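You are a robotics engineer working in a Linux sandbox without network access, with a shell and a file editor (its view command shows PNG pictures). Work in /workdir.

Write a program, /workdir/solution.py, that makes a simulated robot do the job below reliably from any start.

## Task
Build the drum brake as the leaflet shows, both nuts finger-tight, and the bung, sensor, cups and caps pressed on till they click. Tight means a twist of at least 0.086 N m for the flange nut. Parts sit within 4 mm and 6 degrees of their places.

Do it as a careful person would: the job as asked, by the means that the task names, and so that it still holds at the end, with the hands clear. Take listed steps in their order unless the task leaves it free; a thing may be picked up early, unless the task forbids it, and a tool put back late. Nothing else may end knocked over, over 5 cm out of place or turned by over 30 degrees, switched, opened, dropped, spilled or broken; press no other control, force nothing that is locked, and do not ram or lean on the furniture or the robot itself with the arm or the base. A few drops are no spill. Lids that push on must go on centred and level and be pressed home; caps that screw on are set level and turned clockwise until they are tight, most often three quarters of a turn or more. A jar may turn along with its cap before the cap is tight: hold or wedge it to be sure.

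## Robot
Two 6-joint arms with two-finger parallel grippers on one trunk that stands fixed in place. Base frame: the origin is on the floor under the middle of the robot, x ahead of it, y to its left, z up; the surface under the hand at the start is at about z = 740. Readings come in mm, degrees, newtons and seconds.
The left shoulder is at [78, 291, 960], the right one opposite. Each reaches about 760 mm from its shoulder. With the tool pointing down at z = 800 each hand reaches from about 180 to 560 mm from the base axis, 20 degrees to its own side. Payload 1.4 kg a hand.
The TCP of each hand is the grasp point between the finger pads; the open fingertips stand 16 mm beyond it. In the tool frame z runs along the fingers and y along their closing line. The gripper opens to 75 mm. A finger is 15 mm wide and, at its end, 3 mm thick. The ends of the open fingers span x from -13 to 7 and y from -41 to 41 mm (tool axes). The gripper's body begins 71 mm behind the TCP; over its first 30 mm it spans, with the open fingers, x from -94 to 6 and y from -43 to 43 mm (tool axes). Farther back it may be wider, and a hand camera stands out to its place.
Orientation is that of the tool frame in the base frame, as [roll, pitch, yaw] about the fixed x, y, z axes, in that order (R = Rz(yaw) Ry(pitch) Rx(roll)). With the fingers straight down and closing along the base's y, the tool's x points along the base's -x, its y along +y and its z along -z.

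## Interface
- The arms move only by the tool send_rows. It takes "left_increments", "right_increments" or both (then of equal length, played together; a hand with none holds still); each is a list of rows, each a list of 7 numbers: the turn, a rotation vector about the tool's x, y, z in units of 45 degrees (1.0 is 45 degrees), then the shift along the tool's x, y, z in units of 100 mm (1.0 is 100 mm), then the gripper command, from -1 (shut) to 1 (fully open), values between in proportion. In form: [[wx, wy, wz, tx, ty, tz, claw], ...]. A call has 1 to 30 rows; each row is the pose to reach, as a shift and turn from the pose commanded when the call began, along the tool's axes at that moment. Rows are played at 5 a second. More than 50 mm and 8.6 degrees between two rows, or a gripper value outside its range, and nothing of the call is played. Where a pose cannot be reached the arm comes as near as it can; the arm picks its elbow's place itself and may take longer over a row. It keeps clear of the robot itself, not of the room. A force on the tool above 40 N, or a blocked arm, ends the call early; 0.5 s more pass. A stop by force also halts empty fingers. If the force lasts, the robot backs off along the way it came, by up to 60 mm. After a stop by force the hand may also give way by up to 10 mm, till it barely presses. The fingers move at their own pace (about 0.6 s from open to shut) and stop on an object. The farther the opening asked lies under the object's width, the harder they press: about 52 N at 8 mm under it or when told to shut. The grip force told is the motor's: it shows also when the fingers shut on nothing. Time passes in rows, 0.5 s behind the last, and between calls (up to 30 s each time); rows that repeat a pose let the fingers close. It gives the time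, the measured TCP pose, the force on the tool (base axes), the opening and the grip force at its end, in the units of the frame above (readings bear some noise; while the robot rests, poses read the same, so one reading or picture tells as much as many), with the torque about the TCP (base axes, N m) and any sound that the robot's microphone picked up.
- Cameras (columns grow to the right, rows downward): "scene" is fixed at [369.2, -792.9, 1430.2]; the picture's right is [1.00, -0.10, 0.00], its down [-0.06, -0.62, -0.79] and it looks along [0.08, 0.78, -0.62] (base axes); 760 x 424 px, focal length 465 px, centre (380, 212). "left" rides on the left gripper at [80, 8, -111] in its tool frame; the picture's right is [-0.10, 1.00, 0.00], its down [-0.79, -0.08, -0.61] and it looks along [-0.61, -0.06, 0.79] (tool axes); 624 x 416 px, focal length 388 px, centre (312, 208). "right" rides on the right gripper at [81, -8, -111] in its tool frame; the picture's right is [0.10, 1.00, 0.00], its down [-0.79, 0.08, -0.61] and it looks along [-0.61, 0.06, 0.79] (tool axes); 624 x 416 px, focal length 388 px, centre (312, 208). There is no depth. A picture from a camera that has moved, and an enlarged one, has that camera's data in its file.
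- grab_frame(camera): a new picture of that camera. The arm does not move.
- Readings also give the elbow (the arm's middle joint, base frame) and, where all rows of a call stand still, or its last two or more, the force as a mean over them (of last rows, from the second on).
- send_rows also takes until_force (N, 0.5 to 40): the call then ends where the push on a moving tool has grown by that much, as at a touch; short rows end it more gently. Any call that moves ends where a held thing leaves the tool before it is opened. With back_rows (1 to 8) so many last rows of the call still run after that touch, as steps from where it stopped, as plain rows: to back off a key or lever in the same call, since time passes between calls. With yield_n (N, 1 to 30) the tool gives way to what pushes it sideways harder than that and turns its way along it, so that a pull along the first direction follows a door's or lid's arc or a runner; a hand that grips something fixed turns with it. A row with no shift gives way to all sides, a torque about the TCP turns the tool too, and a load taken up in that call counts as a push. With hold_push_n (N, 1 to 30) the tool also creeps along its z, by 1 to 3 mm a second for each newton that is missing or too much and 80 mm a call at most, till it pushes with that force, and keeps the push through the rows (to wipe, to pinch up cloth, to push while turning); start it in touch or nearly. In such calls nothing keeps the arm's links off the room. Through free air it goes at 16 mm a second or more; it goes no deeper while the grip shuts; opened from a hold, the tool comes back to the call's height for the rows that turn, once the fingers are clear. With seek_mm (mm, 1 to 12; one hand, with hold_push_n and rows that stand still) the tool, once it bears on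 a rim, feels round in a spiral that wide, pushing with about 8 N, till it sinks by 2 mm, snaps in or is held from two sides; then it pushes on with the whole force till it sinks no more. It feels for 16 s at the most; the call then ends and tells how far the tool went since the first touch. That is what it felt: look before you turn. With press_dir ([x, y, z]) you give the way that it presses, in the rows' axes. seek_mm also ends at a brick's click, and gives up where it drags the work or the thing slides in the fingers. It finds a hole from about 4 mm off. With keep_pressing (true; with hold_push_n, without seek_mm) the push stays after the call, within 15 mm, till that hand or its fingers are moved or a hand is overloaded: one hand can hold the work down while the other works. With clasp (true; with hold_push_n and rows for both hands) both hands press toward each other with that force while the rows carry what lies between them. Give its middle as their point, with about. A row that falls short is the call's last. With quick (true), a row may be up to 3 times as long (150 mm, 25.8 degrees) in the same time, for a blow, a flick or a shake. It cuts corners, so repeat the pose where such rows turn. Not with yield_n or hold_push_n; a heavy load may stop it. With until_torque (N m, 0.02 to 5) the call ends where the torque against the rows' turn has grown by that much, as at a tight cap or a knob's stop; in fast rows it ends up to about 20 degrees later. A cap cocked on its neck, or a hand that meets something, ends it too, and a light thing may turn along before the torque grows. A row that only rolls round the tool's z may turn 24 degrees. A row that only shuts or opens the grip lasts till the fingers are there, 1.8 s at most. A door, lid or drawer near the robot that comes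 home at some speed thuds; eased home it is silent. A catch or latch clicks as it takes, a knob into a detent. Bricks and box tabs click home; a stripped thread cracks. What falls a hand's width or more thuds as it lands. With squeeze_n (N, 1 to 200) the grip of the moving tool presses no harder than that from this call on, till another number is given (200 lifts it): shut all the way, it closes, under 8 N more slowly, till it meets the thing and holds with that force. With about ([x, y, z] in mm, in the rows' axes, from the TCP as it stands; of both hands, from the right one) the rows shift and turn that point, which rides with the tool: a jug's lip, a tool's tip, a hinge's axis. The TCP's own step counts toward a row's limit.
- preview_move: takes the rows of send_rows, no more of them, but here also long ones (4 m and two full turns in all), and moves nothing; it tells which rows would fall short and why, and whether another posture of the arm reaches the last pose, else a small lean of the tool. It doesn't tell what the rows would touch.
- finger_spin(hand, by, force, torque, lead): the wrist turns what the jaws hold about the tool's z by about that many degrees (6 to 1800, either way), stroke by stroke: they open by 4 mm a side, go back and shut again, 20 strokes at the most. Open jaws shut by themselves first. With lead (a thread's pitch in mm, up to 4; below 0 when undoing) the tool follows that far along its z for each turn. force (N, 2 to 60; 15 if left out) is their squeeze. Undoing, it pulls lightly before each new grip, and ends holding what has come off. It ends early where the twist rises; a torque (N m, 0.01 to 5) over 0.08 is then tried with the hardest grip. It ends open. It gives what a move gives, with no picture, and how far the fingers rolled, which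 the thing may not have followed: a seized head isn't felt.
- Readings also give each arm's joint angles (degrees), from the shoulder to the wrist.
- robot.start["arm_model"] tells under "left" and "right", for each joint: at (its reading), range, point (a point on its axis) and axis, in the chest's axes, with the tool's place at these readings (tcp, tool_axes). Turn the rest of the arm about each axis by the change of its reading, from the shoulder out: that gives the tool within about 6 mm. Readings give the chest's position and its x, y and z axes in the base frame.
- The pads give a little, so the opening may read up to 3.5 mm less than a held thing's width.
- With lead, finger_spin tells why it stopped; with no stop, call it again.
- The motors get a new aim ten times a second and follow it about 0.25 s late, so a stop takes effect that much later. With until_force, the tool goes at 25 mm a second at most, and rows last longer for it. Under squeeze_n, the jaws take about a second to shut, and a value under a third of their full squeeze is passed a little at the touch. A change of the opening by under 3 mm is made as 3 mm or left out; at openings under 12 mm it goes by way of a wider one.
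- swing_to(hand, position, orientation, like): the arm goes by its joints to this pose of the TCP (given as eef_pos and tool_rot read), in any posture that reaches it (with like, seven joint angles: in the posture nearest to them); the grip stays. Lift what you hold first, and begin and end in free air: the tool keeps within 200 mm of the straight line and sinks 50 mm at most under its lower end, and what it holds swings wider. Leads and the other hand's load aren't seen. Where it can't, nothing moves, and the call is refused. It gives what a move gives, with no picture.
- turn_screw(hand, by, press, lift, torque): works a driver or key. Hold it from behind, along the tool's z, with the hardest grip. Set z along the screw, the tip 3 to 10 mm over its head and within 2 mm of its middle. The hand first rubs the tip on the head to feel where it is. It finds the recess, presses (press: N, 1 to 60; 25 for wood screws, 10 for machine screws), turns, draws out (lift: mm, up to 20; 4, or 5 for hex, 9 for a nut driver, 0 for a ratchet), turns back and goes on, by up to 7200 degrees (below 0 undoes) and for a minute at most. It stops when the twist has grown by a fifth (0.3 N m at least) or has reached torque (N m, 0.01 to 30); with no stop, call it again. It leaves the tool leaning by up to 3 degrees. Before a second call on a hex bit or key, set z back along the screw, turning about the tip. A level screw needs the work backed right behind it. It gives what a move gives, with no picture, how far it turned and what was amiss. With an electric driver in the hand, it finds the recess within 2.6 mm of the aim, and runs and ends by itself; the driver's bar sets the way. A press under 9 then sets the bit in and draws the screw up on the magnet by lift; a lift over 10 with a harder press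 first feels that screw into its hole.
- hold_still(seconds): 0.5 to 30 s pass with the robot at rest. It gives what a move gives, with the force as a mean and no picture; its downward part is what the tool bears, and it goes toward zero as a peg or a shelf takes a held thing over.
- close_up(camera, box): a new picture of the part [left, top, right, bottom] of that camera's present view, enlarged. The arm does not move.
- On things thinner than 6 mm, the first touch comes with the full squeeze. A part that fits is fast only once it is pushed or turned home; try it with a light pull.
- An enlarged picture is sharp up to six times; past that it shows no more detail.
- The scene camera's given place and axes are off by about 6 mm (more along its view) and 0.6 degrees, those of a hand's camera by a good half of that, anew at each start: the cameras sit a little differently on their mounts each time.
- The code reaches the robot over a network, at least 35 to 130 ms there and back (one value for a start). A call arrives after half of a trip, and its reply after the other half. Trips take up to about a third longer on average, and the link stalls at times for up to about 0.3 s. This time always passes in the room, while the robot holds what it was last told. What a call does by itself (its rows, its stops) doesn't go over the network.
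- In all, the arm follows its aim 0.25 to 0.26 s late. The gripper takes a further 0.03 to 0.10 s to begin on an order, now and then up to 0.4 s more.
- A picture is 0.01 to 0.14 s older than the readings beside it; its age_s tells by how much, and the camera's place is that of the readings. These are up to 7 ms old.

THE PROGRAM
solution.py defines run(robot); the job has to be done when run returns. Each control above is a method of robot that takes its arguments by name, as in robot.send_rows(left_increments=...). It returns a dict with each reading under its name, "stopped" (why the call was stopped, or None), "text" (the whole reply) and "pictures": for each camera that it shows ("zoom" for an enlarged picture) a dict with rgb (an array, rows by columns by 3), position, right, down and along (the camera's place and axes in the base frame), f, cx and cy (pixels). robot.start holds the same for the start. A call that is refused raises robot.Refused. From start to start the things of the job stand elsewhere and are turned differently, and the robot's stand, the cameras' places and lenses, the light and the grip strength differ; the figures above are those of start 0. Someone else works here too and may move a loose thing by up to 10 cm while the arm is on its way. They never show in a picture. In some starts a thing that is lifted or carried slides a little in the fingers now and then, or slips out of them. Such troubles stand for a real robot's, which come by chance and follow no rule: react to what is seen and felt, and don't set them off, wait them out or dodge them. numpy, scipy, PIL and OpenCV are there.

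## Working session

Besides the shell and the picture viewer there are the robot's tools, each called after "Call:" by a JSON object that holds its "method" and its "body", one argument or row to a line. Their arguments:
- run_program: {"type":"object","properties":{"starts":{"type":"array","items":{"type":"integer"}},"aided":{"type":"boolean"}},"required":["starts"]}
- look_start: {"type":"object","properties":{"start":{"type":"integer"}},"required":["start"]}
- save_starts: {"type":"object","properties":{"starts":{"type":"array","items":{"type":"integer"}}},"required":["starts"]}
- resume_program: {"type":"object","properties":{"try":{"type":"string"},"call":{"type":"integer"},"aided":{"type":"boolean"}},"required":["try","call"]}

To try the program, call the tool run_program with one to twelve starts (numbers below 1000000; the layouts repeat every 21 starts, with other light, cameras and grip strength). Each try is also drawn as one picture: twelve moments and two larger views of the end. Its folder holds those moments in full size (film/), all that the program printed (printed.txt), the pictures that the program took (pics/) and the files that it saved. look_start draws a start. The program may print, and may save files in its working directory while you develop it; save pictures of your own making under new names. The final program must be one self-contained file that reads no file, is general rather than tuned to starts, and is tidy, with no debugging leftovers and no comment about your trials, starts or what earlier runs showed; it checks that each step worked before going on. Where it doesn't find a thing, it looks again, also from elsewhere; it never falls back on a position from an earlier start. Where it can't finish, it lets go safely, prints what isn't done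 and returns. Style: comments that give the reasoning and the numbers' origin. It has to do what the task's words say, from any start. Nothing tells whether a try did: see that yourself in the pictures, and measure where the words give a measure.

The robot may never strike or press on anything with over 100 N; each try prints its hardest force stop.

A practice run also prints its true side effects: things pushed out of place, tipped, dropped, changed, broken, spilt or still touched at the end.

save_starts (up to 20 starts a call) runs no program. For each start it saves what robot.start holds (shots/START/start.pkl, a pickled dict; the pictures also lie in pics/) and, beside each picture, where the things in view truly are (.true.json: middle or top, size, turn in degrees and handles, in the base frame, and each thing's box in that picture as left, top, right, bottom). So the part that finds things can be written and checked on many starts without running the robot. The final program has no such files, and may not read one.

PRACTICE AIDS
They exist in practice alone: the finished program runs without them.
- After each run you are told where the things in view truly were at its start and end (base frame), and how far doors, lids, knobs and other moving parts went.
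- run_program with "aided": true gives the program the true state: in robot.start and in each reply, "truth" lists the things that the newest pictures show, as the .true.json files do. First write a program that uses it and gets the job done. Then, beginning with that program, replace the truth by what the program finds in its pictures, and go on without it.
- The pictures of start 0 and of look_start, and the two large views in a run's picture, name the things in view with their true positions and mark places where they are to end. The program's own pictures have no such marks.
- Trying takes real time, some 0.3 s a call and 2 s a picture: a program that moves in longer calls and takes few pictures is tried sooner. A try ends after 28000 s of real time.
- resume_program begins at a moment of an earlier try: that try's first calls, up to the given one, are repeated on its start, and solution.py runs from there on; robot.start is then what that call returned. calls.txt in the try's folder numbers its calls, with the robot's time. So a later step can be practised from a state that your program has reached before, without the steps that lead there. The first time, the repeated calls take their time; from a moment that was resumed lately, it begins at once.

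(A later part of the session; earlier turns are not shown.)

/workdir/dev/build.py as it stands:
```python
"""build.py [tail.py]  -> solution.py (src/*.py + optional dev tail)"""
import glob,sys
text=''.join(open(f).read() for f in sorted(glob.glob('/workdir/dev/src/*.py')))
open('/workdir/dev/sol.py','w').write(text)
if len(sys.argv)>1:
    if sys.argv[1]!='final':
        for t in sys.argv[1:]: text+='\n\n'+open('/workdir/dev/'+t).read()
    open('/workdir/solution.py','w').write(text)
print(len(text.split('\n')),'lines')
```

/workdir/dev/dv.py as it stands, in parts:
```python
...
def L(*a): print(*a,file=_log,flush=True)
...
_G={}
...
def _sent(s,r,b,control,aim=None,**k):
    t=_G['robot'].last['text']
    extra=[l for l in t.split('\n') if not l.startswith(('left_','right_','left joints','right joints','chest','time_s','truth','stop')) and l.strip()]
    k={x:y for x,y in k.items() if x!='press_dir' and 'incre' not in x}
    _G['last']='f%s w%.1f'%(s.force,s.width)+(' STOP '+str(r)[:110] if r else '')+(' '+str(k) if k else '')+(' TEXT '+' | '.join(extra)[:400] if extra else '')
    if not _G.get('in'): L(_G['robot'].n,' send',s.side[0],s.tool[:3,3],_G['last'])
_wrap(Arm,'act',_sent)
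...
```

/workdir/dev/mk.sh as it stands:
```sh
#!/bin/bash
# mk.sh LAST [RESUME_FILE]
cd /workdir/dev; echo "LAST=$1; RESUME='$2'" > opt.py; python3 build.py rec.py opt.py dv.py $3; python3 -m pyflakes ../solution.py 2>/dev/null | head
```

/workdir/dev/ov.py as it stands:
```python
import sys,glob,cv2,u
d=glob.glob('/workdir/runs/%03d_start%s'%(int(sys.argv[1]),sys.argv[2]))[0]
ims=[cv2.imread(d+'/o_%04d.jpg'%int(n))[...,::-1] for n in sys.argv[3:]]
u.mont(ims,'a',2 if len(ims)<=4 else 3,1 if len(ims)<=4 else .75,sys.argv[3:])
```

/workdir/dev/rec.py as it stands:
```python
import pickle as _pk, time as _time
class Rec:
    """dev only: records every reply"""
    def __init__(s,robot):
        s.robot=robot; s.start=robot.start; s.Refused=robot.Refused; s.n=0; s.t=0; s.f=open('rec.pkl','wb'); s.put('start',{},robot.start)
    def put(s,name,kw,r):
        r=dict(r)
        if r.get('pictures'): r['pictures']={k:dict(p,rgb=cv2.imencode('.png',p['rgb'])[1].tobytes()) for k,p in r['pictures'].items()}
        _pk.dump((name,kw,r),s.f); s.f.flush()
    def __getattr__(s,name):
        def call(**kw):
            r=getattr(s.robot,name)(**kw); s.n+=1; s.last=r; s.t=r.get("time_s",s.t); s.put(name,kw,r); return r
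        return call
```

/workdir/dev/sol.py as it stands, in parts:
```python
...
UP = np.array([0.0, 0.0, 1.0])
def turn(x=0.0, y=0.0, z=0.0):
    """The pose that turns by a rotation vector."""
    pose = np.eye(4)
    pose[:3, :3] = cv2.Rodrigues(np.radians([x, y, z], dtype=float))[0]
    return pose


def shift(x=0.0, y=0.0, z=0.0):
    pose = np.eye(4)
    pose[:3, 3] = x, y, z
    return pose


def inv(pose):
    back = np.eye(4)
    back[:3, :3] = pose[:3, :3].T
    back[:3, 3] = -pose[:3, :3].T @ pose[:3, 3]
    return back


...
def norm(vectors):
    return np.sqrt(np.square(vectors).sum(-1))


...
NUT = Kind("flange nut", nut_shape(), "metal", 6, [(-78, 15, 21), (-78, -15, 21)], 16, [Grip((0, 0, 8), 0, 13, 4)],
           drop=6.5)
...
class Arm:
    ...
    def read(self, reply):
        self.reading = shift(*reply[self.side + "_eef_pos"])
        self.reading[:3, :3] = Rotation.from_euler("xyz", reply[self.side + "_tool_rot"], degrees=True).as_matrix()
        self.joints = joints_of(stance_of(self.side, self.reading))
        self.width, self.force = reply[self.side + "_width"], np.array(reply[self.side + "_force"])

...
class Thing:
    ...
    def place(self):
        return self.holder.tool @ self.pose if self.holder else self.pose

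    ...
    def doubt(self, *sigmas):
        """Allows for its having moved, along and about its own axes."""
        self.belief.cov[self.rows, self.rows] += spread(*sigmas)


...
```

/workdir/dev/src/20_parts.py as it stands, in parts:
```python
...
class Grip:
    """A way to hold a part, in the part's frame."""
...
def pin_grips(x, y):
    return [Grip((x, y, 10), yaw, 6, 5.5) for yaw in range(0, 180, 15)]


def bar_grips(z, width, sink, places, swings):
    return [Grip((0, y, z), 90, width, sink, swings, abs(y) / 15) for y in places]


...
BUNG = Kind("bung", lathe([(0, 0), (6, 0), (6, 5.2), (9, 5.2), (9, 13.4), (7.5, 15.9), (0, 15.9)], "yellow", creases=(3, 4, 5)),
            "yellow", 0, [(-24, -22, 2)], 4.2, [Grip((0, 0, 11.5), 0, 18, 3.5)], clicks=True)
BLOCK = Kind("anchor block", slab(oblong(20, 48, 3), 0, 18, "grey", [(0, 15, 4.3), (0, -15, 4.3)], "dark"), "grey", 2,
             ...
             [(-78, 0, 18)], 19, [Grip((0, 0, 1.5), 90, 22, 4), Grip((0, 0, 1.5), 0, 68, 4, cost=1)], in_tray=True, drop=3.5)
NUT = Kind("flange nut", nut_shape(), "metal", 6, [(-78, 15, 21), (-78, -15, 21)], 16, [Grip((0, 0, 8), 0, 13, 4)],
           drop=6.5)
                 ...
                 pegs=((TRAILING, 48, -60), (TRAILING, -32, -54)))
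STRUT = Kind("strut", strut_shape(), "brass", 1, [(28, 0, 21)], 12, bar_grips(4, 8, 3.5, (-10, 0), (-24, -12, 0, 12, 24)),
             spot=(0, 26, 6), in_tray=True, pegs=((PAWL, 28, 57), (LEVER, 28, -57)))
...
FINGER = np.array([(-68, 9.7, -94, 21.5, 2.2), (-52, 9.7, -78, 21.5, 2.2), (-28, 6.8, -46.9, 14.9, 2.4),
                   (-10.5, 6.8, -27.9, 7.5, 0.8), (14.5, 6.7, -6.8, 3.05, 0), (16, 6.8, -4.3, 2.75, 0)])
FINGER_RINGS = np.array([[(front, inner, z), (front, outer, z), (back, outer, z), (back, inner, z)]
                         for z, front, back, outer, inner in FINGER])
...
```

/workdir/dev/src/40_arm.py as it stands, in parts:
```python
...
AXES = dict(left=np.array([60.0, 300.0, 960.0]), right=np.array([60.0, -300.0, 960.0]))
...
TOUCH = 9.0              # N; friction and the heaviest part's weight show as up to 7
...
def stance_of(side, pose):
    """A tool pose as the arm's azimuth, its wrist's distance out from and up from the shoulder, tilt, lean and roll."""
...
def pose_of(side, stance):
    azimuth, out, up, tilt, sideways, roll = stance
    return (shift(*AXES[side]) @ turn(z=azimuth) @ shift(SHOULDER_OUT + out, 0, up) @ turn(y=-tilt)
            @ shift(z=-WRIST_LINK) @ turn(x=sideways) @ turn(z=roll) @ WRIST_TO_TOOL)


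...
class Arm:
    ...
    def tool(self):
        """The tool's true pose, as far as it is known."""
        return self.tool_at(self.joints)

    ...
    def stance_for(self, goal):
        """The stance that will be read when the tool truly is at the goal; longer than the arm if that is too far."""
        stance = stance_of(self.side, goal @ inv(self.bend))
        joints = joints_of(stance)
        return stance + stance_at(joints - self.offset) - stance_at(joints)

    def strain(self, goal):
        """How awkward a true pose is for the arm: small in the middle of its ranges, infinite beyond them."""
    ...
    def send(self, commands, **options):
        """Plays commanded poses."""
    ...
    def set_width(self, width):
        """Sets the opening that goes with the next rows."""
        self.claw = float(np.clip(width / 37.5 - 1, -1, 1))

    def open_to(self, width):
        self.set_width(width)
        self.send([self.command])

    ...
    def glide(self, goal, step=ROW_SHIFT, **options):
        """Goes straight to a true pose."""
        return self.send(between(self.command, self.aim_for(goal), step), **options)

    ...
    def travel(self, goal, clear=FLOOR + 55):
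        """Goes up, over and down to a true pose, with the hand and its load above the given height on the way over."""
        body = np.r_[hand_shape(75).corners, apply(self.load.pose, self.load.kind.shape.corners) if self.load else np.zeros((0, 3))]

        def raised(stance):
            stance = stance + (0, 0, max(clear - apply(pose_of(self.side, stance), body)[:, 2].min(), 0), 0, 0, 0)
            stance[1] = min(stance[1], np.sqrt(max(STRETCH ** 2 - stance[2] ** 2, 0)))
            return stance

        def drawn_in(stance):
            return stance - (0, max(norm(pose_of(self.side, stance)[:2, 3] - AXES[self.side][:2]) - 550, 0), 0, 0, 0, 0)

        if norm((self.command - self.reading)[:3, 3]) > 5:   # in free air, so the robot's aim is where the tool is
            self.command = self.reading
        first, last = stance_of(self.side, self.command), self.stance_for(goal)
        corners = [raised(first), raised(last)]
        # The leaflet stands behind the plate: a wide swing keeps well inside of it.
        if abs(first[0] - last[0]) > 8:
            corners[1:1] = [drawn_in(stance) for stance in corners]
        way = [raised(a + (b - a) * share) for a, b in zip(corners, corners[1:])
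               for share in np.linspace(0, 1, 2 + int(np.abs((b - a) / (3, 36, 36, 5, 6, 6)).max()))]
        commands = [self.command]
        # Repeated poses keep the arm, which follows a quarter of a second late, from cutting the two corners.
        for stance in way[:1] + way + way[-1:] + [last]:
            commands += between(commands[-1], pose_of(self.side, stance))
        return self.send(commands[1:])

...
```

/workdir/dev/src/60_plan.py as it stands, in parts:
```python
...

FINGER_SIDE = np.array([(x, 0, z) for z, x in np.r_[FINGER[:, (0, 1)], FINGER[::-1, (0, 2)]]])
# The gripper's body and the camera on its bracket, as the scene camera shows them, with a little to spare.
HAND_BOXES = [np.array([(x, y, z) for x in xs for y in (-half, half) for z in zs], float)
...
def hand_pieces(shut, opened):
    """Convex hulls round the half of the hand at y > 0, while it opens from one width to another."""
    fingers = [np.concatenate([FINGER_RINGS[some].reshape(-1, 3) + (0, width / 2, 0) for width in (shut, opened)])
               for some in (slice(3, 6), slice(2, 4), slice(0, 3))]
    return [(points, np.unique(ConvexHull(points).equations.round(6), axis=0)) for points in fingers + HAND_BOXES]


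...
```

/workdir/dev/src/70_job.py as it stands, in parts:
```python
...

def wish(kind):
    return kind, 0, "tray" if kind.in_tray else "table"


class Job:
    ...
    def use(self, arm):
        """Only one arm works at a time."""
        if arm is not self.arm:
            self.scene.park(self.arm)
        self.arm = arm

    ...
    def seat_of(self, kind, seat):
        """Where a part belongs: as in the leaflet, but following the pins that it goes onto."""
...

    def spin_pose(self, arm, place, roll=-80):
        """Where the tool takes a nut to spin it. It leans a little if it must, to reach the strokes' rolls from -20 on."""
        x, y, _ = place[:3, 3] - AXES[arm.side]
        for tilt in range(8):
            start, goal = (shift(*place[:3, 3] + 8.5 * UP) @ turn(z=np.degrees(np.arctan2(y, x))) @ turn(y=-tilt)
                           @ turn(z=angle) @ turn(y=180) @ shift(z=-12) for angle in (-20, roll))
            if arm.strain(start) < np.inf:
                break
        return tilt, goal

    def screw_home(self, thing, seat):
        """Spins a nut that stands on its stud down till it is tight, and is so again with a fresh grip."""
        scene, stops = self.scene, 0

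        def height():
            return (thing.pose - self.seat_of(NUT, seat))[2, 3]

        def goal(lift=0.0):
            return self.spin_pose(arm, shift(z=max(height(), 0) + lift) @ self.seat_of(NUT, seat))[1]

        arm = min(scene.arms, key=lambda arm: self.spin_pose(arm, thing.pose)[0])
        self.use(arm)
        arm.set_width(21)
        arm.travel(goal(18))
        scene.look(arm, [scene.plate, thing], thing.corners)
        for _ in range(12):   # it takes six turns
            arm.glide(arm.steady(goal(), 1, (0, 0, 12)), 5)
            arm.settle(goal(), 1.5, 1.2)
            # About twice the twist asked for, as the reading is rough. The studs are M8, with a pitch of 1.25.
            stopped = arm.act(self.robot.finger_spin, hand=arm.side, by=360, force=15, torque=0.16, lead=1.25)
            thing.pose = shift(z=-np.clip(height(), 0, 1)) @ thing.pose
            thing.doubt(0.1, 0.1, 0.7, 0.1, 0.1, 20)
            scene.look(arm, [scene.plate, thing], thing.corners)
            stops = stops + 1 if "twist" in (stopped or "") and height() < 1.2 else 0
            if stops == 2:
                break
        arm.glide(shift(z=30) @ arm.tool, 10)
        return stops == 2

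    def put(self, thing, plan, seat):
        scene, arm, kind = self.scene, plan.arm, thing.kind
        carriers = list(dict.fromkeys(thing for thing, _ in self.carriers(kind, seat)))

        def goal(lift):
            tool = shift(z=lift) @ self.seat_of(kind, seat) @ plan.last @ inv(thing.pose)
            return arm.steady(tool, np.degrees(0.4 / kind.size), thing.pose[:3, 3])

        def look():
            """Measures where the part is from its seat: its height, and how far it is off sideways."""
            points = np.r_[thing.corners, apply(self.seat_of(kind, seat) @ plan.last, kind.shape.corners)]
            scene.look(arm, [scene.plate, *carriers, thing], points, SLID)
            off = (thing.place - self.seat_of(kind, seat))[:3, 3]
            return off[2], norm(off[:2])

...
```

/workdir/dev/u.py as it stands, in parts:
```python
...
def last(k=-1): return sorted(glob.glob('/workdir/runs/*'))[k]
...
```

Call:
{"method": "resume_program", "body": {
  "try": "013_start1",
  "call": 54
}}

```text
start 1: the program ran to its end; ended at 160 s after 66 calls; force stops 1, the hardest at 40 N; side effects: none; picture: runs/022_start1/film.png
truly, at the start (base frame, mm): wheel cylinder middle [398.0, 240.0, 757.0], turned -89.0 degrees; anchor block middle [471.0, 382.0, 749.0], turned -110.0 degrees; anchor cover plate middle [540.0, 403.0, 754.0], turned -92.0 degrees; leading brake shoe middle [524.0, 176.0, 756.0], turned -84.0 degrees; green hold-down spring middle [559.0, -255.0, 747.0], turned -66.0 degrees; trailing brake shoe middle [510.0, -89.0, 756.0], turned -107.0 degrees; green hold-down spring middle [615.0, -249.0, 747.0], turned -63.0 degrees; handbrake lever middle [689.0, 399.0, 760.0], turned -2.0 degrees; adjuster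 pawl middle [655.0, 402.0, 760.0], turned -2.0 degrees; adjuster strut middle [592.0, 401.0, 757.0], turned -92.0 degrees; red return spring middle [757.0, -275.0, 746.0], turned -87.0 degrees; blue return spring middle [689.0, -283.0, 746.0], turned -99.0 degrees; spring cup middle [443.0, -276.0, 744.0], turned -62.0 degrees; teal pivot cap middle [465.0, -218.0, 745.0], turned -80.0 degrees; flange nut middle [344.0, 105.0, 746.0], turned -68.0 degrees; spring cup middle [545.0, -330.0, 744.0], turned -73.0 degrees
truly, at the end (base frame, mm): wheel cylinder middle [398.0, 240.0, 757.0], turned -89.0 degrees; anchor block middle [471.0, 382.0, 749.0], turned -110.0 degrees; anchor cover plate middle [540.0, 403.0, 754.0], turned -92.0 degrees; leading brake shoe middle [524.0, 176.0, 756.0], turned -84.0 degrees; green hold-down spring middle [559.0, -255.0, 747.0], turned -66.0 degrees; trailing brake shoe middle [510.0, -89.0, 756.0], turned -107.0 degrees; green hold-down spring middle [615.0, -249.0, 747.0], turned -63.0 degrees; handbrake lever middle [689.0, 399.0, 760.0], turned -2.0 degrees; adjuster pawl middle [655.0, 402.0, 760.0], turned -2.0 degrees; adjuster strut middle [592.0, 401.0, 757.0], turned -92.0 degrees; red return spring middle [757.0, -275.0, 746.0], turned -87.0 degrees; blue return spring middle [689.0, -283.0, 746.0], turned -99.0 degrees; flange nut middle [344.0, 105.0, 746.0], turned -68.0 degrees; spring cup middle [545.0, -330.0, 744.0], turned -73.0 degrees; flange nut middle [335.0, -43.0, 746.0], turned -106.0 degrees; wheel speed sensor middle [331.0, 8.0, 757.0], turned -94.0 degrees
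```

```bash
cd /workdir/runs/022_start1; grep -E "RES [lr]" log.txt | cut -c1-150
```

```text
RES left 16 0 low 2.1 f 6.1
RES left 16 18 low 2.1 f 9.9
RES left 16 50 low 2.0 f -2.0
RES left 36 18 low 2.1 f 10.8
RES right 16 0 low 1.9 f 7.4
RES right 16 18 low 1.9 f 11.2
RES right 16 50 low 5.0 f 19.2
RES right 36 18 low 4.2 f 3.6
```

```bash
cd /workdir/dev; python3 - <<'E'
p='src/60_plan.py'; s=open(p).read()
s=s.replace('''FINGER_SIDE = np.array([(x, 0, z) for z, x in np.r_[FINGER[:, (0, 1)], FINGER[::-1, (0, 2)]]])
''','''# The fingertips touch things 2 mm sooner than their pictures suggest.
FEELER = FINGER_RINGS + (FINGER_RINGS[..., 2:] > 0) * 2.0 * UP
FINGER_SIDE = np.r_[FEELER[:, 0], FEELER[::-1, 3]] * (1, 0, 1)
''').replace("np.concatenate([FINGER_RINGS[some]","np.concatenate([FEELER[some]")
open(p,'w').write(s)
p='src/20_parts.py'; s=open(p).read()
s=s.replace("[Grip((0, 0, 8), 0, 13, 4)]","[Grip((0, 0, 8.5), 0, 13, 3.5)]").replace("yaw, 6, 5.5)","yaw, 6, 5)").replace("bar_grips(4, 8, 3.5,","bar_grips(4, 8, 5,").replace("[Grip((0, 0, 11.5), 0, 18, 3.5)]","[Grip((0, 0, 11), 0, 18, 4)]")
open(p,'w').write(s)
p='src/70_job.py'; s=open(p).read()
s=s.replace("shift(*place[:3, 3] + 8.5 * UP)","shift(*place[:3, 3] + 9 * UP)").replace("shift(z=-12) for","shift(z=-14) for").replace("(0, 0, 12))","(0, 0, 14))")
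open(p,'w').write(s)
E
./mk.sh 20 /workdir/runs/017_start1/ck_253.pkl
```

```text
1667 lines
```

Call:
{"method": "resume_program", "body": {
  "try": "017_start1",
  "call": 253
}}

```text
start 1: the program ran to its end; ended at 1324 s after 132 calls; force stops 0; side effects: none; picture: runs/023_start1/film.png
truly, at the start (base frame, mm): wheel cylinder middle [398.0, 240.0, 757.0], turned -89.0 degrees; anchor block middle [471.0, 382.0, 749.0], turned -110.0 degrees; anchor cover plate middle [540.0, 403.0, 754.0], turned -92.0 degrees; leading brake shoe middle [524.0, 176.0, 756.0], turned -84.0 degrees; green hold-down spring middle [559.0, -255.0, 747.0], turned -66.0 degrees; trailing brake shoe middle [510.0, -89.0, 756.0], turned -107.0 degrees; green hold-down spring middle [615.0, -249.0, 747.0], turned -63.0 degrees; handbrake lever middle [689.0, 399.0, 760.0], turned -2.0 degrees; adjuster pawl middle [655.0, 402.0, 760.0], turned -2.0 degrees; adjuster strut middle [592.0, 401.0, 757.0], turned -92.0 degrees; red return spring middle [757.0, -275.0, 746.0], turned -87.0 degrees; blue return spring middle [689.0, -283.0, 746.0], turned -99.0 degrees; spring cup middle [443.0, -276.0, 744.0], turned -62.0 degrees; teal pivot cap middle [465.0, -218.0, 745.0], turned -80.0 degrees; flange nut middle [344.0, 105.0, 746.0], turned -68.0 degrees; spring cup middle [545.0, -330.0, 744.0], turned -73.0 degrees
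truly, at the end (base frame, mm): wheel cylinder middle [607.0, 40.0, 785.0], turned 90.0 degrees; anchor block middle [457.0, 40.0, 777.0], turned 90.0 degrees; anchor cover plate middle [457.0, 41.0, 788.0], turned -90.0 degrees; leading brake shoe middle [533.0, 103.0, 784.0], turned -90.0 degrees; green hold-down spring middle [559.0, -255.0, 747.0], turned -66.0 degrees; trailing brake shoe middle [532.0, -24.0, 784.0], turned -88.0 degrees; green hold-down spring middle [615.0, -249.0, 747.0], turned -63.0 degrees; handbrake lever middle [689.0, 399.0, 760.0], turned -2.0 degrees; adjuster pawl middle [655.0, 402.0, 760.0], turned -2.0 degrees; adjuster strut middle [592.0, 401.0, 757.0], turned -92.0 degrees; red return spring middle [757.0, -275.0, 746.0], turned -87.0 degrees; blue return spring middle [689.0, -283.0, 746.0], turned -99.0 degrees; spring cup middle [443.0, -276.0, 744.0], turned -62.0 degrees; teal pivot cap middle [465.0, -218.0, 745.0], turned -80.0 degrees; flange nut middle [457.0, 55.0, 795.0], turned 40.0 degrees; spring cup middle [545.0, -330.0, 744.0], turned -73.0 degrees
failed 8 flange nut
```

```bash
cd /workdir/runs/023_start1; grep -E "^(=====|plan|####)|OFF|STOP|heard|q0.[0-5]" log.txt | cut -c1-150
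```

```text
#### ckpt call 253 step 7 t 0 cpu 0
===== 7 flange nut
plan flange nut [339.0 105.6 740.0] 20 left cost 0.6 lean 4 w13 in 0 out 0 (array([ 4.0, -0.3, -4.4]), array([ 3.4,  2.0, 30.1]))
      OFF [ 3.7 -0.5 36.5 -0.2 -0.5  0.1]
      OFF [-1.1  1.3 16.9  0.1 -0.4  0.2]
      OFF [ 0.8 -0.5 12.7 -0.3 -0.8  0.2]
      OFF [ 1.7 -0.4  6.1 -0.3 -1.1  0.4]
      OFF [ 1.7 -0.4  6.1 -0.3 -0.9  0.4]
    see backing pl q0.59 moved [-1.0  1.0 -0.2  0.2  0.2  0.1]
      OFF [ 0.4 -0.3  7.6 -0.0 -1.2  0.4]
    see backing pl q0.59 moved [-0.9 -1.1  0.3  0.0  0.1 -0.2]
      OFF [ 0.4 -0.0  7.0 -0.0 -1.3 10.6]
    see backing pl q0.58
      OFF [ 0.2 -0.2  5.9 -0.3 -1.1  9.3]
      OFF [ 0.2 -0.3  4.4 -0.3 -1.0  9.5]
    see backing pl q0.58
      OFF [ 0.1 -0.5  3.1 -0.4 -1.0  9.2]
      OFF [ 0.0 -0.4  1.4 -0.4 -0.8  8.1]
      OFF [ 0.1 -0.3 -0.0 -0.5 -0.8  6.7]
303  send l [452.4  55.4 809.7] f[0.0 0.9 0.1] w21.2 STOP the twist at the wrist rose to the torque asked for {'hand': 'left', 'by': 360, 'force': 15,
      OFF [  0.0  -0.4   0.4  -0.3  -0.8 -29.4]
308  send l [458.4  57.2 809.8] f[ 4.1 -0.3  0.8] w42.8 STOP the twist at the wrist rose to the torque asked for {'hand': 'left', 'by': 360, 'force': 
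      OFF [  0.0  -0.4  -0.0  -0.4  -0.6 -29.2]
      OFF [  0.1  -0.3   0.1  -0.3  -0.6 -29.3]
===== True [array([ 0.1, -0.3,  0.1, -0.6, -0.3, 30.7])]
#### ckpt call 311 step 8 t 746.1 cpu 8
===== 8 flange nut
plan flange nut [324.5 -38.9 740.0] 50 left cost 0.7 lean 12 w13 in 0 out 0 (array([ 11.4,  -3.7, -17.6]), array([ 10.9,  -5.0, -24.0]))
      OFF [-1.8 -3.3 34.4 -0.6  0.4 -0.0]
    see backing pl q0.58 moved [ 1.1  1.6 -0.0  0.0 -0.1  0.2]
      OFF [-1.5 -1.6 21.5 -0.3  0.7 -0.1]
    see backing pl q0.57 moved [-0.4 -1.0  0.1 -0.2  0.0  0.0]
      OFF [-0.6  0.4  9.8  0.2  0.5 -0.2]
    see backing pl q0.58 moved [-0.3  0.1 -0.8 -0.0  0.1  0.0]
      OFF [-0.3  0.6  8.1  0.3  0.6 -0.4]
    see backing pl q0.59
      OFF [-0.3  0.6  8.2  0.4  0.7 -0.4]
      OFF [ 0.2  0.3  8.6  0.1  0.3 -0.3]
      OFF [0.3 0.5 7.7 0.1 0.3 6.4]
      OFF [ 0.2  0.7  7.0 -0.1  0.6  7.1]
      OFF [ 0.1  0.6  5.8 -0.1  0.8  4.6]
      OFF [ 0.0  0.4  4.1 -0.1  0.9  5.2]
      OFF [-0.0  0.3  2.9 -0.0  0.9  3.7]
      OFF [-0.0  0.2  1.7  0.0  1.0  5.6]
360  send l [454.8  28.1 820.0] f[-3.0  2.6  0.5] w7.2 STOP the grip shut on nothing {'hand': 'left', 'by': 360, 'force': 15, 'torque': 0.16, 'lead': 
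      OFF [ -0.1   0.1   0.5  -0.2   0.9 -29.4]
364  send l [453.4  26.5 811.2] f[ 1.0 -1.8 -0.4] w23.4 STOP the twist at the wrist rose to the torque asked for {'hand': 'left', 'by': 360, 'force': 
      OFF [-0.1  0.0  0.4  0.3  0.9 23.3]
    see backing pl q0.55 moved [ 3.0 -1.4  1.1 -0.4 -0.5  0.1]
      OFF [-0.1  0.1  0.9  0.4  0.8 22.9]
371  send l [451.6  23.4 817.9] f[-4.6 -0.5  1.1] w0.0 STOP the jaws are shut, and hold nothing {'hand': 'left', 'by': 360, 'force': 15, 'torque': 0.1
      OFF [-0.0 -0.0  0.5  0.3  0.7 23.7]
      OFF [ 0.0 -0.1  0.3  0.3  0.7 20.9]
383  send l [459.7  22.7 818.0] f[-2.5  1.9  0.1] w64.8 STOP the twist at the wrist rose to the torque asked for {'hand': 'left', 'by': 360, 'force': 
      OFF [ 0.1 -0.2  0.9  0.2  0.8 22.5]
===== False []
```

```bash
cd /workdir/runs/023_start1; sed -n '/^30[0-9] /,/===== True/p' log.txt | grep -v "OFF\|see" | cut -c1-250 | sed 's/{.hand.*25}//'; echo; sed -n '/^35[4-9] /,$p' log.txt | grep -v "OFF\|see" | cut -c1-250| sed 's/{.hand.*25}//'; ls o_03[5-8]*; cd /workdir/dev; python3 ov.py 23 1 304 309 357 361 365 372
```

```text
301  glide l by [ 0.3 -0.0  1.5] miss [0.3 0.4 1.8] 0.2 f[-2.2  2.5  0.1] w20.9
302  glide l by [-0.3 -0.3 -1.5] miss [-0.0  0.0 -0.7] 0.2 f[-1.3  0.9 -0.9] w20.9
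303  send l [452.4  55.4 809.7] f[0.0 0.9 0.1] w21.2 STOP the twist at the wrist rose to the torque asked for  TEXT fingers rolled: 263.0 | strokes: 8
305  glide l by [0.5 2.3 3.1] miss [-0.6  1.0 -1.6] 0.4 f[ 3.2 -2.1 -0.5] w21.2
306  glide l by [ 0.5 -0.8  1.3] miss [ 2.0 -0.9  2.7] 0.4 f[-2.8  1.2  0.2] w21.2
307  glide l by [-1.1  0.4 -1.4] miss [-0.8  0.0 -0.2] 0.4 f[ 1.0 -0.4  0.3] w21.2
308  send l [458.4  57.2 809.8] f[ 4.1 -0.3  0.8] w42.8 STOP the twist at the wrist rose to the torque asked for  TEXT fingers rolled: 83.0 | strokes: 3
310  glide l by [ 0.0  0.0 30.0] miss [-1.4 -1.8 -2.4] 0.8 f[ 0.2 -0.5 -0.7] w20.9
===== True [array([ 0.1, -0.3,  0.1, -0.6, -0.3, 30.7])]

354  glide l by [-1.3  0.1 -1.1] miss [ 0.6 -0.7  1.1] 0.1 f[ 1.8 -0.7  0.0] w20.9
355  glide l by [-0.5  0.5 -0.8] miss [-1.7  1.2 -1.8] 0.5 f[ 3.3 -3.1 -0.2] w20.9
356  glide l by [ 0.8 -0.5  0.8] miss [-0.4  0.2 -0.1] 0.1 f[-0.7  0.2 -0.9] w20.9
357  send l [454.8  29.9 815.6] f[ 0.3  0.6 -0.8] w21.2  TEXT fingers rolled: 360.0 | strokes: 4
359  glide l by [-1.2 -2.3 -1.5] miss [ 0.2 -0.3  0.7] 0.3 f[-2.2  1.0  0.2] w21.2
360  send l [454.8  28.1 820.0] f[-3.0  2.6  0.5] w7.2 STOP the grip shut on nothing  TEXT fingers rolled: 105.0 | strokes: 2
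362  glide l by [-1.9 -0.6 -7.5] miss [-1.2  1.5 -1.1] 0.8 f[ 2.2 -2.1 -0.5] w21.2
363  glide l by [ 0.9 -1.2  0.9] miss [ 0.9 -0.2  1.3] 0.4 f[ 2.7 -2.0  0.2] w21.2
364  send l [453.4  26.5 811.2] f[ 1.0 -1.8 -0.4] w23.4 STOP the twist at the wrist rose to the torque asked for  TEXT fingers rolled: 67.0 | strokes: 5
366  glide l by [0.6 1.6 2.2] miss [-0.6  1.1 -1.0] 0.2 f[ 3.0 -2.6  0.9] w20.5
367  send l [461.7  21.7 813.7] f[ 0.9 -2.0 -0.3] w42.8  TEXT fingers rolled: 137.0 | strokes: 5
369  glide l by [-5.1  5.6  0.3] miss [ 4.3 -8.6  4.0] 2.4 f[ 1.4 -5.2  5.8] w20.5
370  glide l by [-3.5  6.8 -3.2] miss [ 2.8 -5.9  2.3] 1.8 f[ 1.0 -7.4 10.6] w20.5
371  send l [451.6  23.4 817.9] f[-4.6 -0.5  1.1] w0.0 STOP the jaws are shut, and hold nothing  TEXT fingers rolled: 0.0 | strokes: 0
373  glide l by [ 2.7 10.5 -6.1] miss [ 1.5 -0.2  4.6] 0.8 f[-0.4 -3.6  6.5] w20.9
374  glide l by [-1.2  0.2 -3.7] miss [2.0 2.3 1.6] 0.9 f[ 0.4 -6.0 11.5] w20.9
375  send l [453.3  31.7 807.5] f[-3.7  2.6 -0.2] w74.5  TEXT fingers rolled: 58.0 | strokes: 3
377  glide l by [-1.7 -4.6  4.1] miss [-4.3  1.2 -3.7] 1.1 f[ 1.7 -1.5 -0.9] w21.2
378  glide l by [ 3.4 -1.0  3.0] miss [ 0.6 -2.1  3.2] 0.6 f[-2.3  1.7  1.5] w21.2
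379  glide l by [ 0.1  1.1 -1.4] miss [ 0.3 -0.8  1.3] 0.0 f[-3.2  2.2  0.0] w21.2
380  glide l by [-0.1  0.9 -1.4] miss [ 0.0 -0.1  0.8] 0.2 f[ 1.4 -1.2  1.0] w21.2
381  glide l by [-0.1  0.4 -0.9] miss [0.7 0.4 0.6] 0.1 f[ 1.6 -0.9  0.6] w21.2
382  glide l by [-0.4 -0.0 -0.7] miss [-1.6  1.5 -2.2] 0.2 f[ 0.5  0.2 -0.8] w21.2
383  send l [459.7  22.7 818.0] f[-2.5  1.9  0.1] w64.8 STOP the twist at the wrist rose to the torque asked for  TEXT fingers rolled: 99.0 | strokes: 4
385  glide l by [ 0.0  0.0 30.0] miss [ 4.9 -3.3 -8.5] 2.3 f[ 0.0 -1.6 -2.6] w20.9
===== False []
o_0352.jpg
o_0358.jpg
o_0361.jpg
o_0365.jpg
o_0368.jpg
o_0372.jpg
o_0376.jpg
o_0384.jpg[ WARN:0@0.013] global loadsave.cpp:275 findDecoder imread_('/workdir/runs/023_start1/o_0357.jpg'): can't open/read file: check file path/integrity
Traceback (most recent call last):
  File "/workdir/dev/ov.py", line 3, in <module>
    ims=[cv2.imread(d+'/o_%04d.jpg'%int(n))[...,::-1] for n in sys.argv[3:]]
         ~~~~~~~~~~~~~~~~~~~~~~~~~~~~~~~~~~^^^^^^^^^^
TypeError: 'NoneType' object is not subscriptable
```

View /workdir/v/a.png

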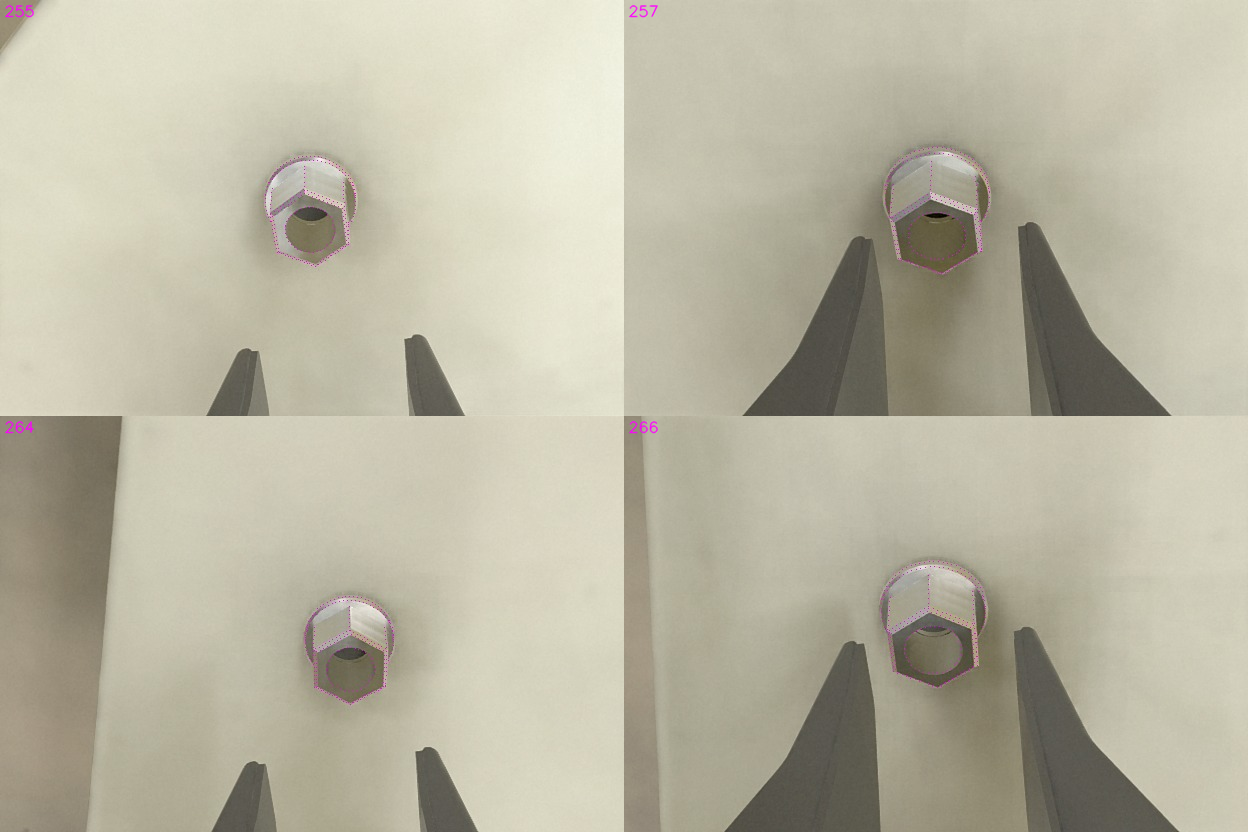

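```bash
cd /workdir/dev; python3 - <<'E'
p='src/70_job.py'; s=open(p).read()
a=s.index('    def spin_pose'); b=s.index('    def put(self')
s=s[:a]+'''    def screw_home(self, thing, seat):
        """Spins a nut that stands on its stud down, stroke by stroke, till it is tight."""
        scene, stud, trim = self.scene, self.seat_of(NUT, seat), np.zeros(3)

        def height():
            return (thing.pose - self.seat_of(NUT, seat))[2, 3]

        def goal(roll, lift=0.0):
            return spin_pose(arm, shift(z=max(height(), 0) + lift) @ self.seat_of(NUT, seat), tilt, roll)

        def way(first, last, step):
            rolls = np.linspace(first, last, int(np.ceil(abs(last - first) / step)) + 1)[1:]
            return [shift(*trim) @ pose_of(arm.side, arm.stance_for(goal(roll))) for roll in (*rolls, last)]

        # Strokes by a multiple of 60 degrees meet the flats again. The wrist stands 44 mm beside the tool's axis, so
        # that long ones take more reach. The pads put up with a lean of a few degrees.
        tilt, span, arm = next((tilt, span, arm) for tilt in range(12) for span in (180, 120, 60) for arm in scene.arms
                               if (tilt <= 2 or span == 60) and all(arm.strain(spin_pose(arm, stud, tilt, LAST_ROLL + roll)) < np.inf
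                                                                    for roll in range(0, span + 1, 15)))
        first = LAST_ROLL + span
        self.use(arm)
        arm.set_width(23)
        arm.travel(goal(first, 20))
        scene.look(arm, [scene.plate, thing], thing.corners)
        arm.glide(goal(first), 5, until_force=TOUCH)
        trim += (arm.command - arm.reading)[:3, 3]
        tight, turned = False, 0
        while not tight and turned < 10 * 360:   # it takes six turns
            trim += np.clip(0.5 * (goal(first) - arm.tool)[:3, 3], -1.5, 1.5)
            arm.set_width(0)
            arm.send([arm.command], squeeze_n=20)
            near = height() < 0.8 + PITCH * span / 360
            if arm.send(way(first, LAST_ROLL + 8 * near, 7 if near else 15), quick=not near, until_torque=0.13) and height() < 1.5:
                # The twist must grow once more, slowly, by well over what the task asks for.
                arm.send([arm.command], squeeze_n=50)
                roll = stance_of(arm.side, arm.tool @ inv(arm.bend))[5]
                tight = "torque" in (arm.send(way(roll, LAST_ROLL, 2), until_torque=0.13) or "")
            arm.open_to(23)
            roll = stance_of(arm.side, arm.tool @ inv(arm.bend))[5]
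            thing.pose = shift(z=-min(PITCH * (first - roll) / 360, max(height(), 0))) @ thing.pose @ turn(z=roll - first)
            thing.doubt(0.05, 0.05, 0.2, 0.05, 0.05, 10)
            if not tight:
                arm.send(way(roll, first, 15), quick=True)
            turned += span
            if near or turned % 360 == 0:
                scene.look(arm, [scene.plate, thing], thing.corners)
        arm.glide(shift(z=30) @ arm.tool, 10, squeeze_n=200)
        return tight and height() < 1

'''+s[b:]
s=s.replace('''def wish(kind):''','''PITCH = 1.25                # of the M8 studs
LAST_ROLL = -108.0          # where a stroke on a nut ends, just short of the wrist's limit


def spin_pose(arm, nut, tilt, roll):
    """The tool's pose on a nut at this place, with the fingertips well above its flange."""
    x, y, _ = nut[:3, 3] - AXES[arm.side]
    return (shift(*nut[:3, 3] + 9 * UP) @ turn(z=np.degrees(np.arctan2(y, x))) @ turn(y=-tilt) @ turn(z=roll)
            @ turn(y=180) @ shift(z=-14))


def wish(kind):''').replace("let go\n\n\nPITCH","let go\nPITCH")
open(p,'w').write(s)
p='src/40_arm.py'; s=open(p).read()
s=s.replace('''        if norm((self.command - self.reading)[:3, 3]) > 5:   # in free air, so the robot's aim is where the tool is
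            self.command = self.reading
''','')
open(p,'w').write(s)
s=open('dv.py').read()
s=s.replace("L(_G['robot'].n,' send',s.side[0],s.tool[:3,3],_G['last'])","L(_G['robot'].n,' send',s.side[0],s.tool[:3,3],'r%.0f tz%.2f'%(s.joints[5],_G['robot'].last[s.side+'_ft_torque'][2]),_G['last'])")
open('dv.py','w').write(s)
E
./mk.sh 9 /workdir/runs/023_start1/ck_311.pkl
```

```text
1684 lines
```

Call:
{"method": "resume_program", "body": {
  "try": "023_start1",
  "call": 311
}}

```text
start 1: the program ran to its end; ended at 895 s after 86 calls; force stops 0; side effects: none; picture: runs/024_start1/film.png
truly, at the start (base frame, mm): wheel cylinder middle [398.0, 240.0, 757.0], turned -89.0 degrees; anchor block middle [471.0, 382.0, 749.0], turned -110.0 degrees; anchor cover plate middle [540.0, 403.0, 754.0], turned -92.0 degrees; leading brake shoe middle [524.0, 176.0, 756.0], turned -84.0 degrees; green hold-down spring middle [559.0, -255.0, 747.0], turned -66.0 degrees; trailing brake shoe middle [510.0, -89.0, 756.0], turned -107.0 degrees; green hold-down spring middle [615.0, -249.0, 747.0], turned -63.0 degrees; handbrake lever middle [689.0, 399.0, 760.0], turned -2.0 degrees; adjuster pawl middle [655.0, 402.0, 760.0], turned -2.0 degrees; adjuster strut middle [592.0, 401.0, 757.0], turned -92.0 degrees; red return spring middle [757.0, -275.0, 746.0], turned -87.0 degrees; blue return spring middle [689.0, -283.0, 746.0], turned -99.0 degrees; spring cup middle [443.0, -276.0, 744.0], turned -62.0 degrees; teal pivot cap middle [465.0, -218.0, 745.0], turned -80.0 degrees; flange nut middle [344.0, 105.0, 746.0], turned -68.0 degrees; spring cup middle [545.0, -330.0, 744.0], turned -73.0 degrees
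truly, at the end (base frame, mm): wheel cylinder middle [608.0, 40.0, 785.0], turned 90.0 degrees; anchor block middle [457.0, 40.0, 777.0], turned 90.0 degrees; anchor cover plate middle [457.0, 40.0, 788.0], turned -90.0 degrees; leading brake shoe middle [533.0, 103.0, 784.0], turned -90.0 degrees; green hold-down spring middle [559.0, -255.0, 747.0], turned -66.0 degrees; trailing brake shoe middle [533.0, -23.0, 784.0], turned -90.0 degrees; green hold-down spring middle [615.0, -249.0, 747.0], turned -63.0 degrees; handbrake lever middle [689.0, 399.0, 760.0], turned -2.0 degrees; adjuster pawl middle [655.0, 402.0, 760.0], turned -2.0 degrees; adjuster strut middle [592.0, 401.0, 757.0], turned -92.0 degrees; red return spring middle [757.0, -275.0, 746.0], turned -87.0 degrees; blue return spring middle [689.0, -283.0, 746.0], turned -99.0 degrees; spring cup middle [443.0, -276.0, 744.0], turned -62.0 degrees; teal pivot cap middle [465.0, -218.0, 745.0], turned -80.0 degrees; flange nut middle [457.0, 55.0, 795.0], turned -60.0 degrees; spring cup middle [545.0, -330.0, 744.0], turned -73.0 degrees
```

```bash
cd /workdir/runs/024_start1; sed -n '/^33[0-9] /,$p' log.txt | grep -v see | sed "s/'quick': //; s/'until_torque'//; s/'squeeze_n'//; s/ send l//" | cut -c1-170 | awk 'NR<24 || /OFF|STOP/ {print; next} {a[NR]=$0} END{for(i=NR-24;i<=NR;i++) print a[i]}'
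```

```text
331  [453.9  29.0 820.8] r-25 tz0.04 f[ 2.3 -1.6 -0.7] w20.9
332  glide l by [ 0.0  0.0 45.0] miss [ 0.4 -0.4 -1.3] 0.2 f[ 2.3 -0.9 -1.0] w20.9
333  travel l by [ -0.5  -0.2 -23.9] miss [-2.8 -5.7  1.8] 1.4 f[-3.1  1.7  0.1] w24.1
      OFF [ 0.0 -0.1  7.9  0.0  0.8 -0.0]
335  glide l by [  2.9   6.7 -22.4] miss [-1.4 -0.8 -0.4] 0.4 f[-3.6  2.9  0.5] w24.1 {'until_force': 9.0}
336  [452.5  27.9 818.9] r67 tz0.01 f[-0.5  0.2  0.1] w14.0 {: 20}
337  [456.4  31.8 818.2] r-103 tz0.04 f[ 1.9 -2.9  1.6] w14.0 {True, : 0.13}
338  [456.2  31.5 818.6] r-103 tz0.03 f[-1.0  0.4 -0.8] w23.0
339  [452.5  28.9 817.3] r66 tz0.00 f[ 2.8 -2.1 -0.1] w23.0 {True}
340  [453.4  28.6 817.0] r66 tz0.01 f[-4.7  1.7  0.6] w14.0 {: 20}
341  [456.1  32.0 821.0] r-103 tz0.01 f[ 1.7 -2.1  3.1] w12.2 {True, : 0.13}
342  [455.9  31.6 820.0] r-103 tz0.00 f[-0.3  0.1 -0.6] w23.4
343  [453.4  28.3 818.0] r66 tz-0.01 f[-2.6  1.7 -0.4] w23.4 {True}
      OFF [ -0.1  -0.2   6.9  -0.4   1.0 -22.6]
345  [454.0  28.2 817.5] r66 tz0.01 f[-4.3  2.3 -0.1] w12.6 {: 20}
346  [456.3  31.6 817.6] r-103 tz0.04 f[ 2.6 -2.7 -0.4] w12.6 {True, : 0.13}
347  [456.0  31.9 817.5] r-104 tz-0.01 f[ 2.2 -2.7  0.6] w22.7
348  [453.7  27.9 818.7] r66 tz-0.02 f[ 3.7 -2.0 -0.4] w22.7 {True}
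349  [454.6  28.9 820.6] r66 tz0.02 f[ 1.5 -0.7  2.2] w12.2 {: 20}
350  [455.4  30.8 820.1] r-103 tz0.01 f[-3.4  2.0  0.1] w12.2 {True, : 0.13}
351  [454.7  31.1 820.0] r-103 tz0.02 f[ 0.5 -1.1  0.6] w23.4
352  [453.9  29.4 818.0] r66 tz-0.01 f[ 3.6 -1.1 -0.4] w23.4 {True}
      OFF [ -0.1  -0.2   5.8  -0.4   1.1 -21.8]
      OFF [ -0.1  -0.2   4.7  -0.5   0.8 -22.1]
      OFF [ -0.0  -0.2   3.4  -0.5   0.7 -21.7]
      OFF [ -0.1  -0.1   2.2  -0.4   0.7 -22.1]
      OFF [ -0.0  -0.1   0.9  -0.4   0.7 -22.6]
391  [455.6  28.3 813.1] r23 tz0.00 f[ 4.2 -1.7  2.5] w12.6 STOP stopped in row 8 (left hand): the torque grew by the amount asked; the commanded pose is now the measured
393  [455.7  30.1 812.3] r20 tz-0.07 f[-1.7  1.2  0.0] w12.2 STOP stopped in row 3 (left hand): the torque grew by the amount asked; the commanded pose is now the measure
      OFF [ -0.1  -0.1   0.6  -0.4   0.8 -12.5]
      OFF [ -0.1  -0.0   0.7  -0.3   0.8 -12.6]
375  [453.2  28.7 813.6] r66 tz-0.02 f[ 3.7 -1.5 -0.3] w23.4 {True}
376  [454.0  28.1 814.2] r66 tz0.04 f[-4.2  1.5  0.5] w12.6 {: 20}
377  [455.4  29.0 813.6] r-103 tz0.01 f[ 3.5 -2.8  0.2] w12.6 {True, : 0.13}
378  [454.8  29.1 813.0] r-103 tz-0.01 f[-0.6  0.7  0.5] w22.7
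379  [453.3  28.5 814.0] r66 tz-0.03 f[ 3.4 -2.0 -0.9] w22.7 {True}

381  [453.9  28.2 814.4] r66 tz0.02 f[-4.2  1.4 -0.5] w12.2 {: 20}
382  [455.3  30.3 813.5] r-103 tz0.01 f[ 2.6 -2.4  0.3] w12.2 {True, : 0.13}
383  [455.1  30.4 813.0] r-103 tz0.02 f[ 2.8 -0.8 -0.5] w23.4
384  [454.6  28.3 813.9] r66 tz-0.03 f[ 2.3 -2.0 -0.8] w23.4 {True}
385  [454.9  28.2 815.9] r66 tz-0.02 f[-3.7  2.1  0.3] w12.2 {: 20}
386  [454.5  30.1 814.9] r-103 tz0.07 f[ 3.0 -2.8  3.3] w12.2 {True, : 0.13}
387  [454.4  30.0 814.4] r-103 tz0.04 f[ 1.4 -0.6  0.8] w23.4
388  [454.3  28.9 813.3] r66 tz0.00 f[ 3.4 -1.9 -1.1] w23.4 {True}

390  [454.3  29.4 812.9] r66 tz0.01 f[-0.2 -1.0 -1.1] w12.2 {: 20}

392  [455.6  28.6 812.9] r22 tz0.02 f[-0.9  0.9 -0.5] w12.2 {: 50}

394  [455.7  29.9 813.0] r20 tz-0.01 f[-3.1  1.1 -0.4] w23.0

396  glide l by [ 0.0  0.0 30.0] miss [ 2.8 -2.0 -0.7] 0.9 f[-2.9  1.7 -0.5] w23.0 {: 200}

===== True [array([ -0.1,  -0.0,   0.7,  -0.3,   0.8, -12.6])]
#### ckpt call 397 step 9 t 895.1 cpu 7
```

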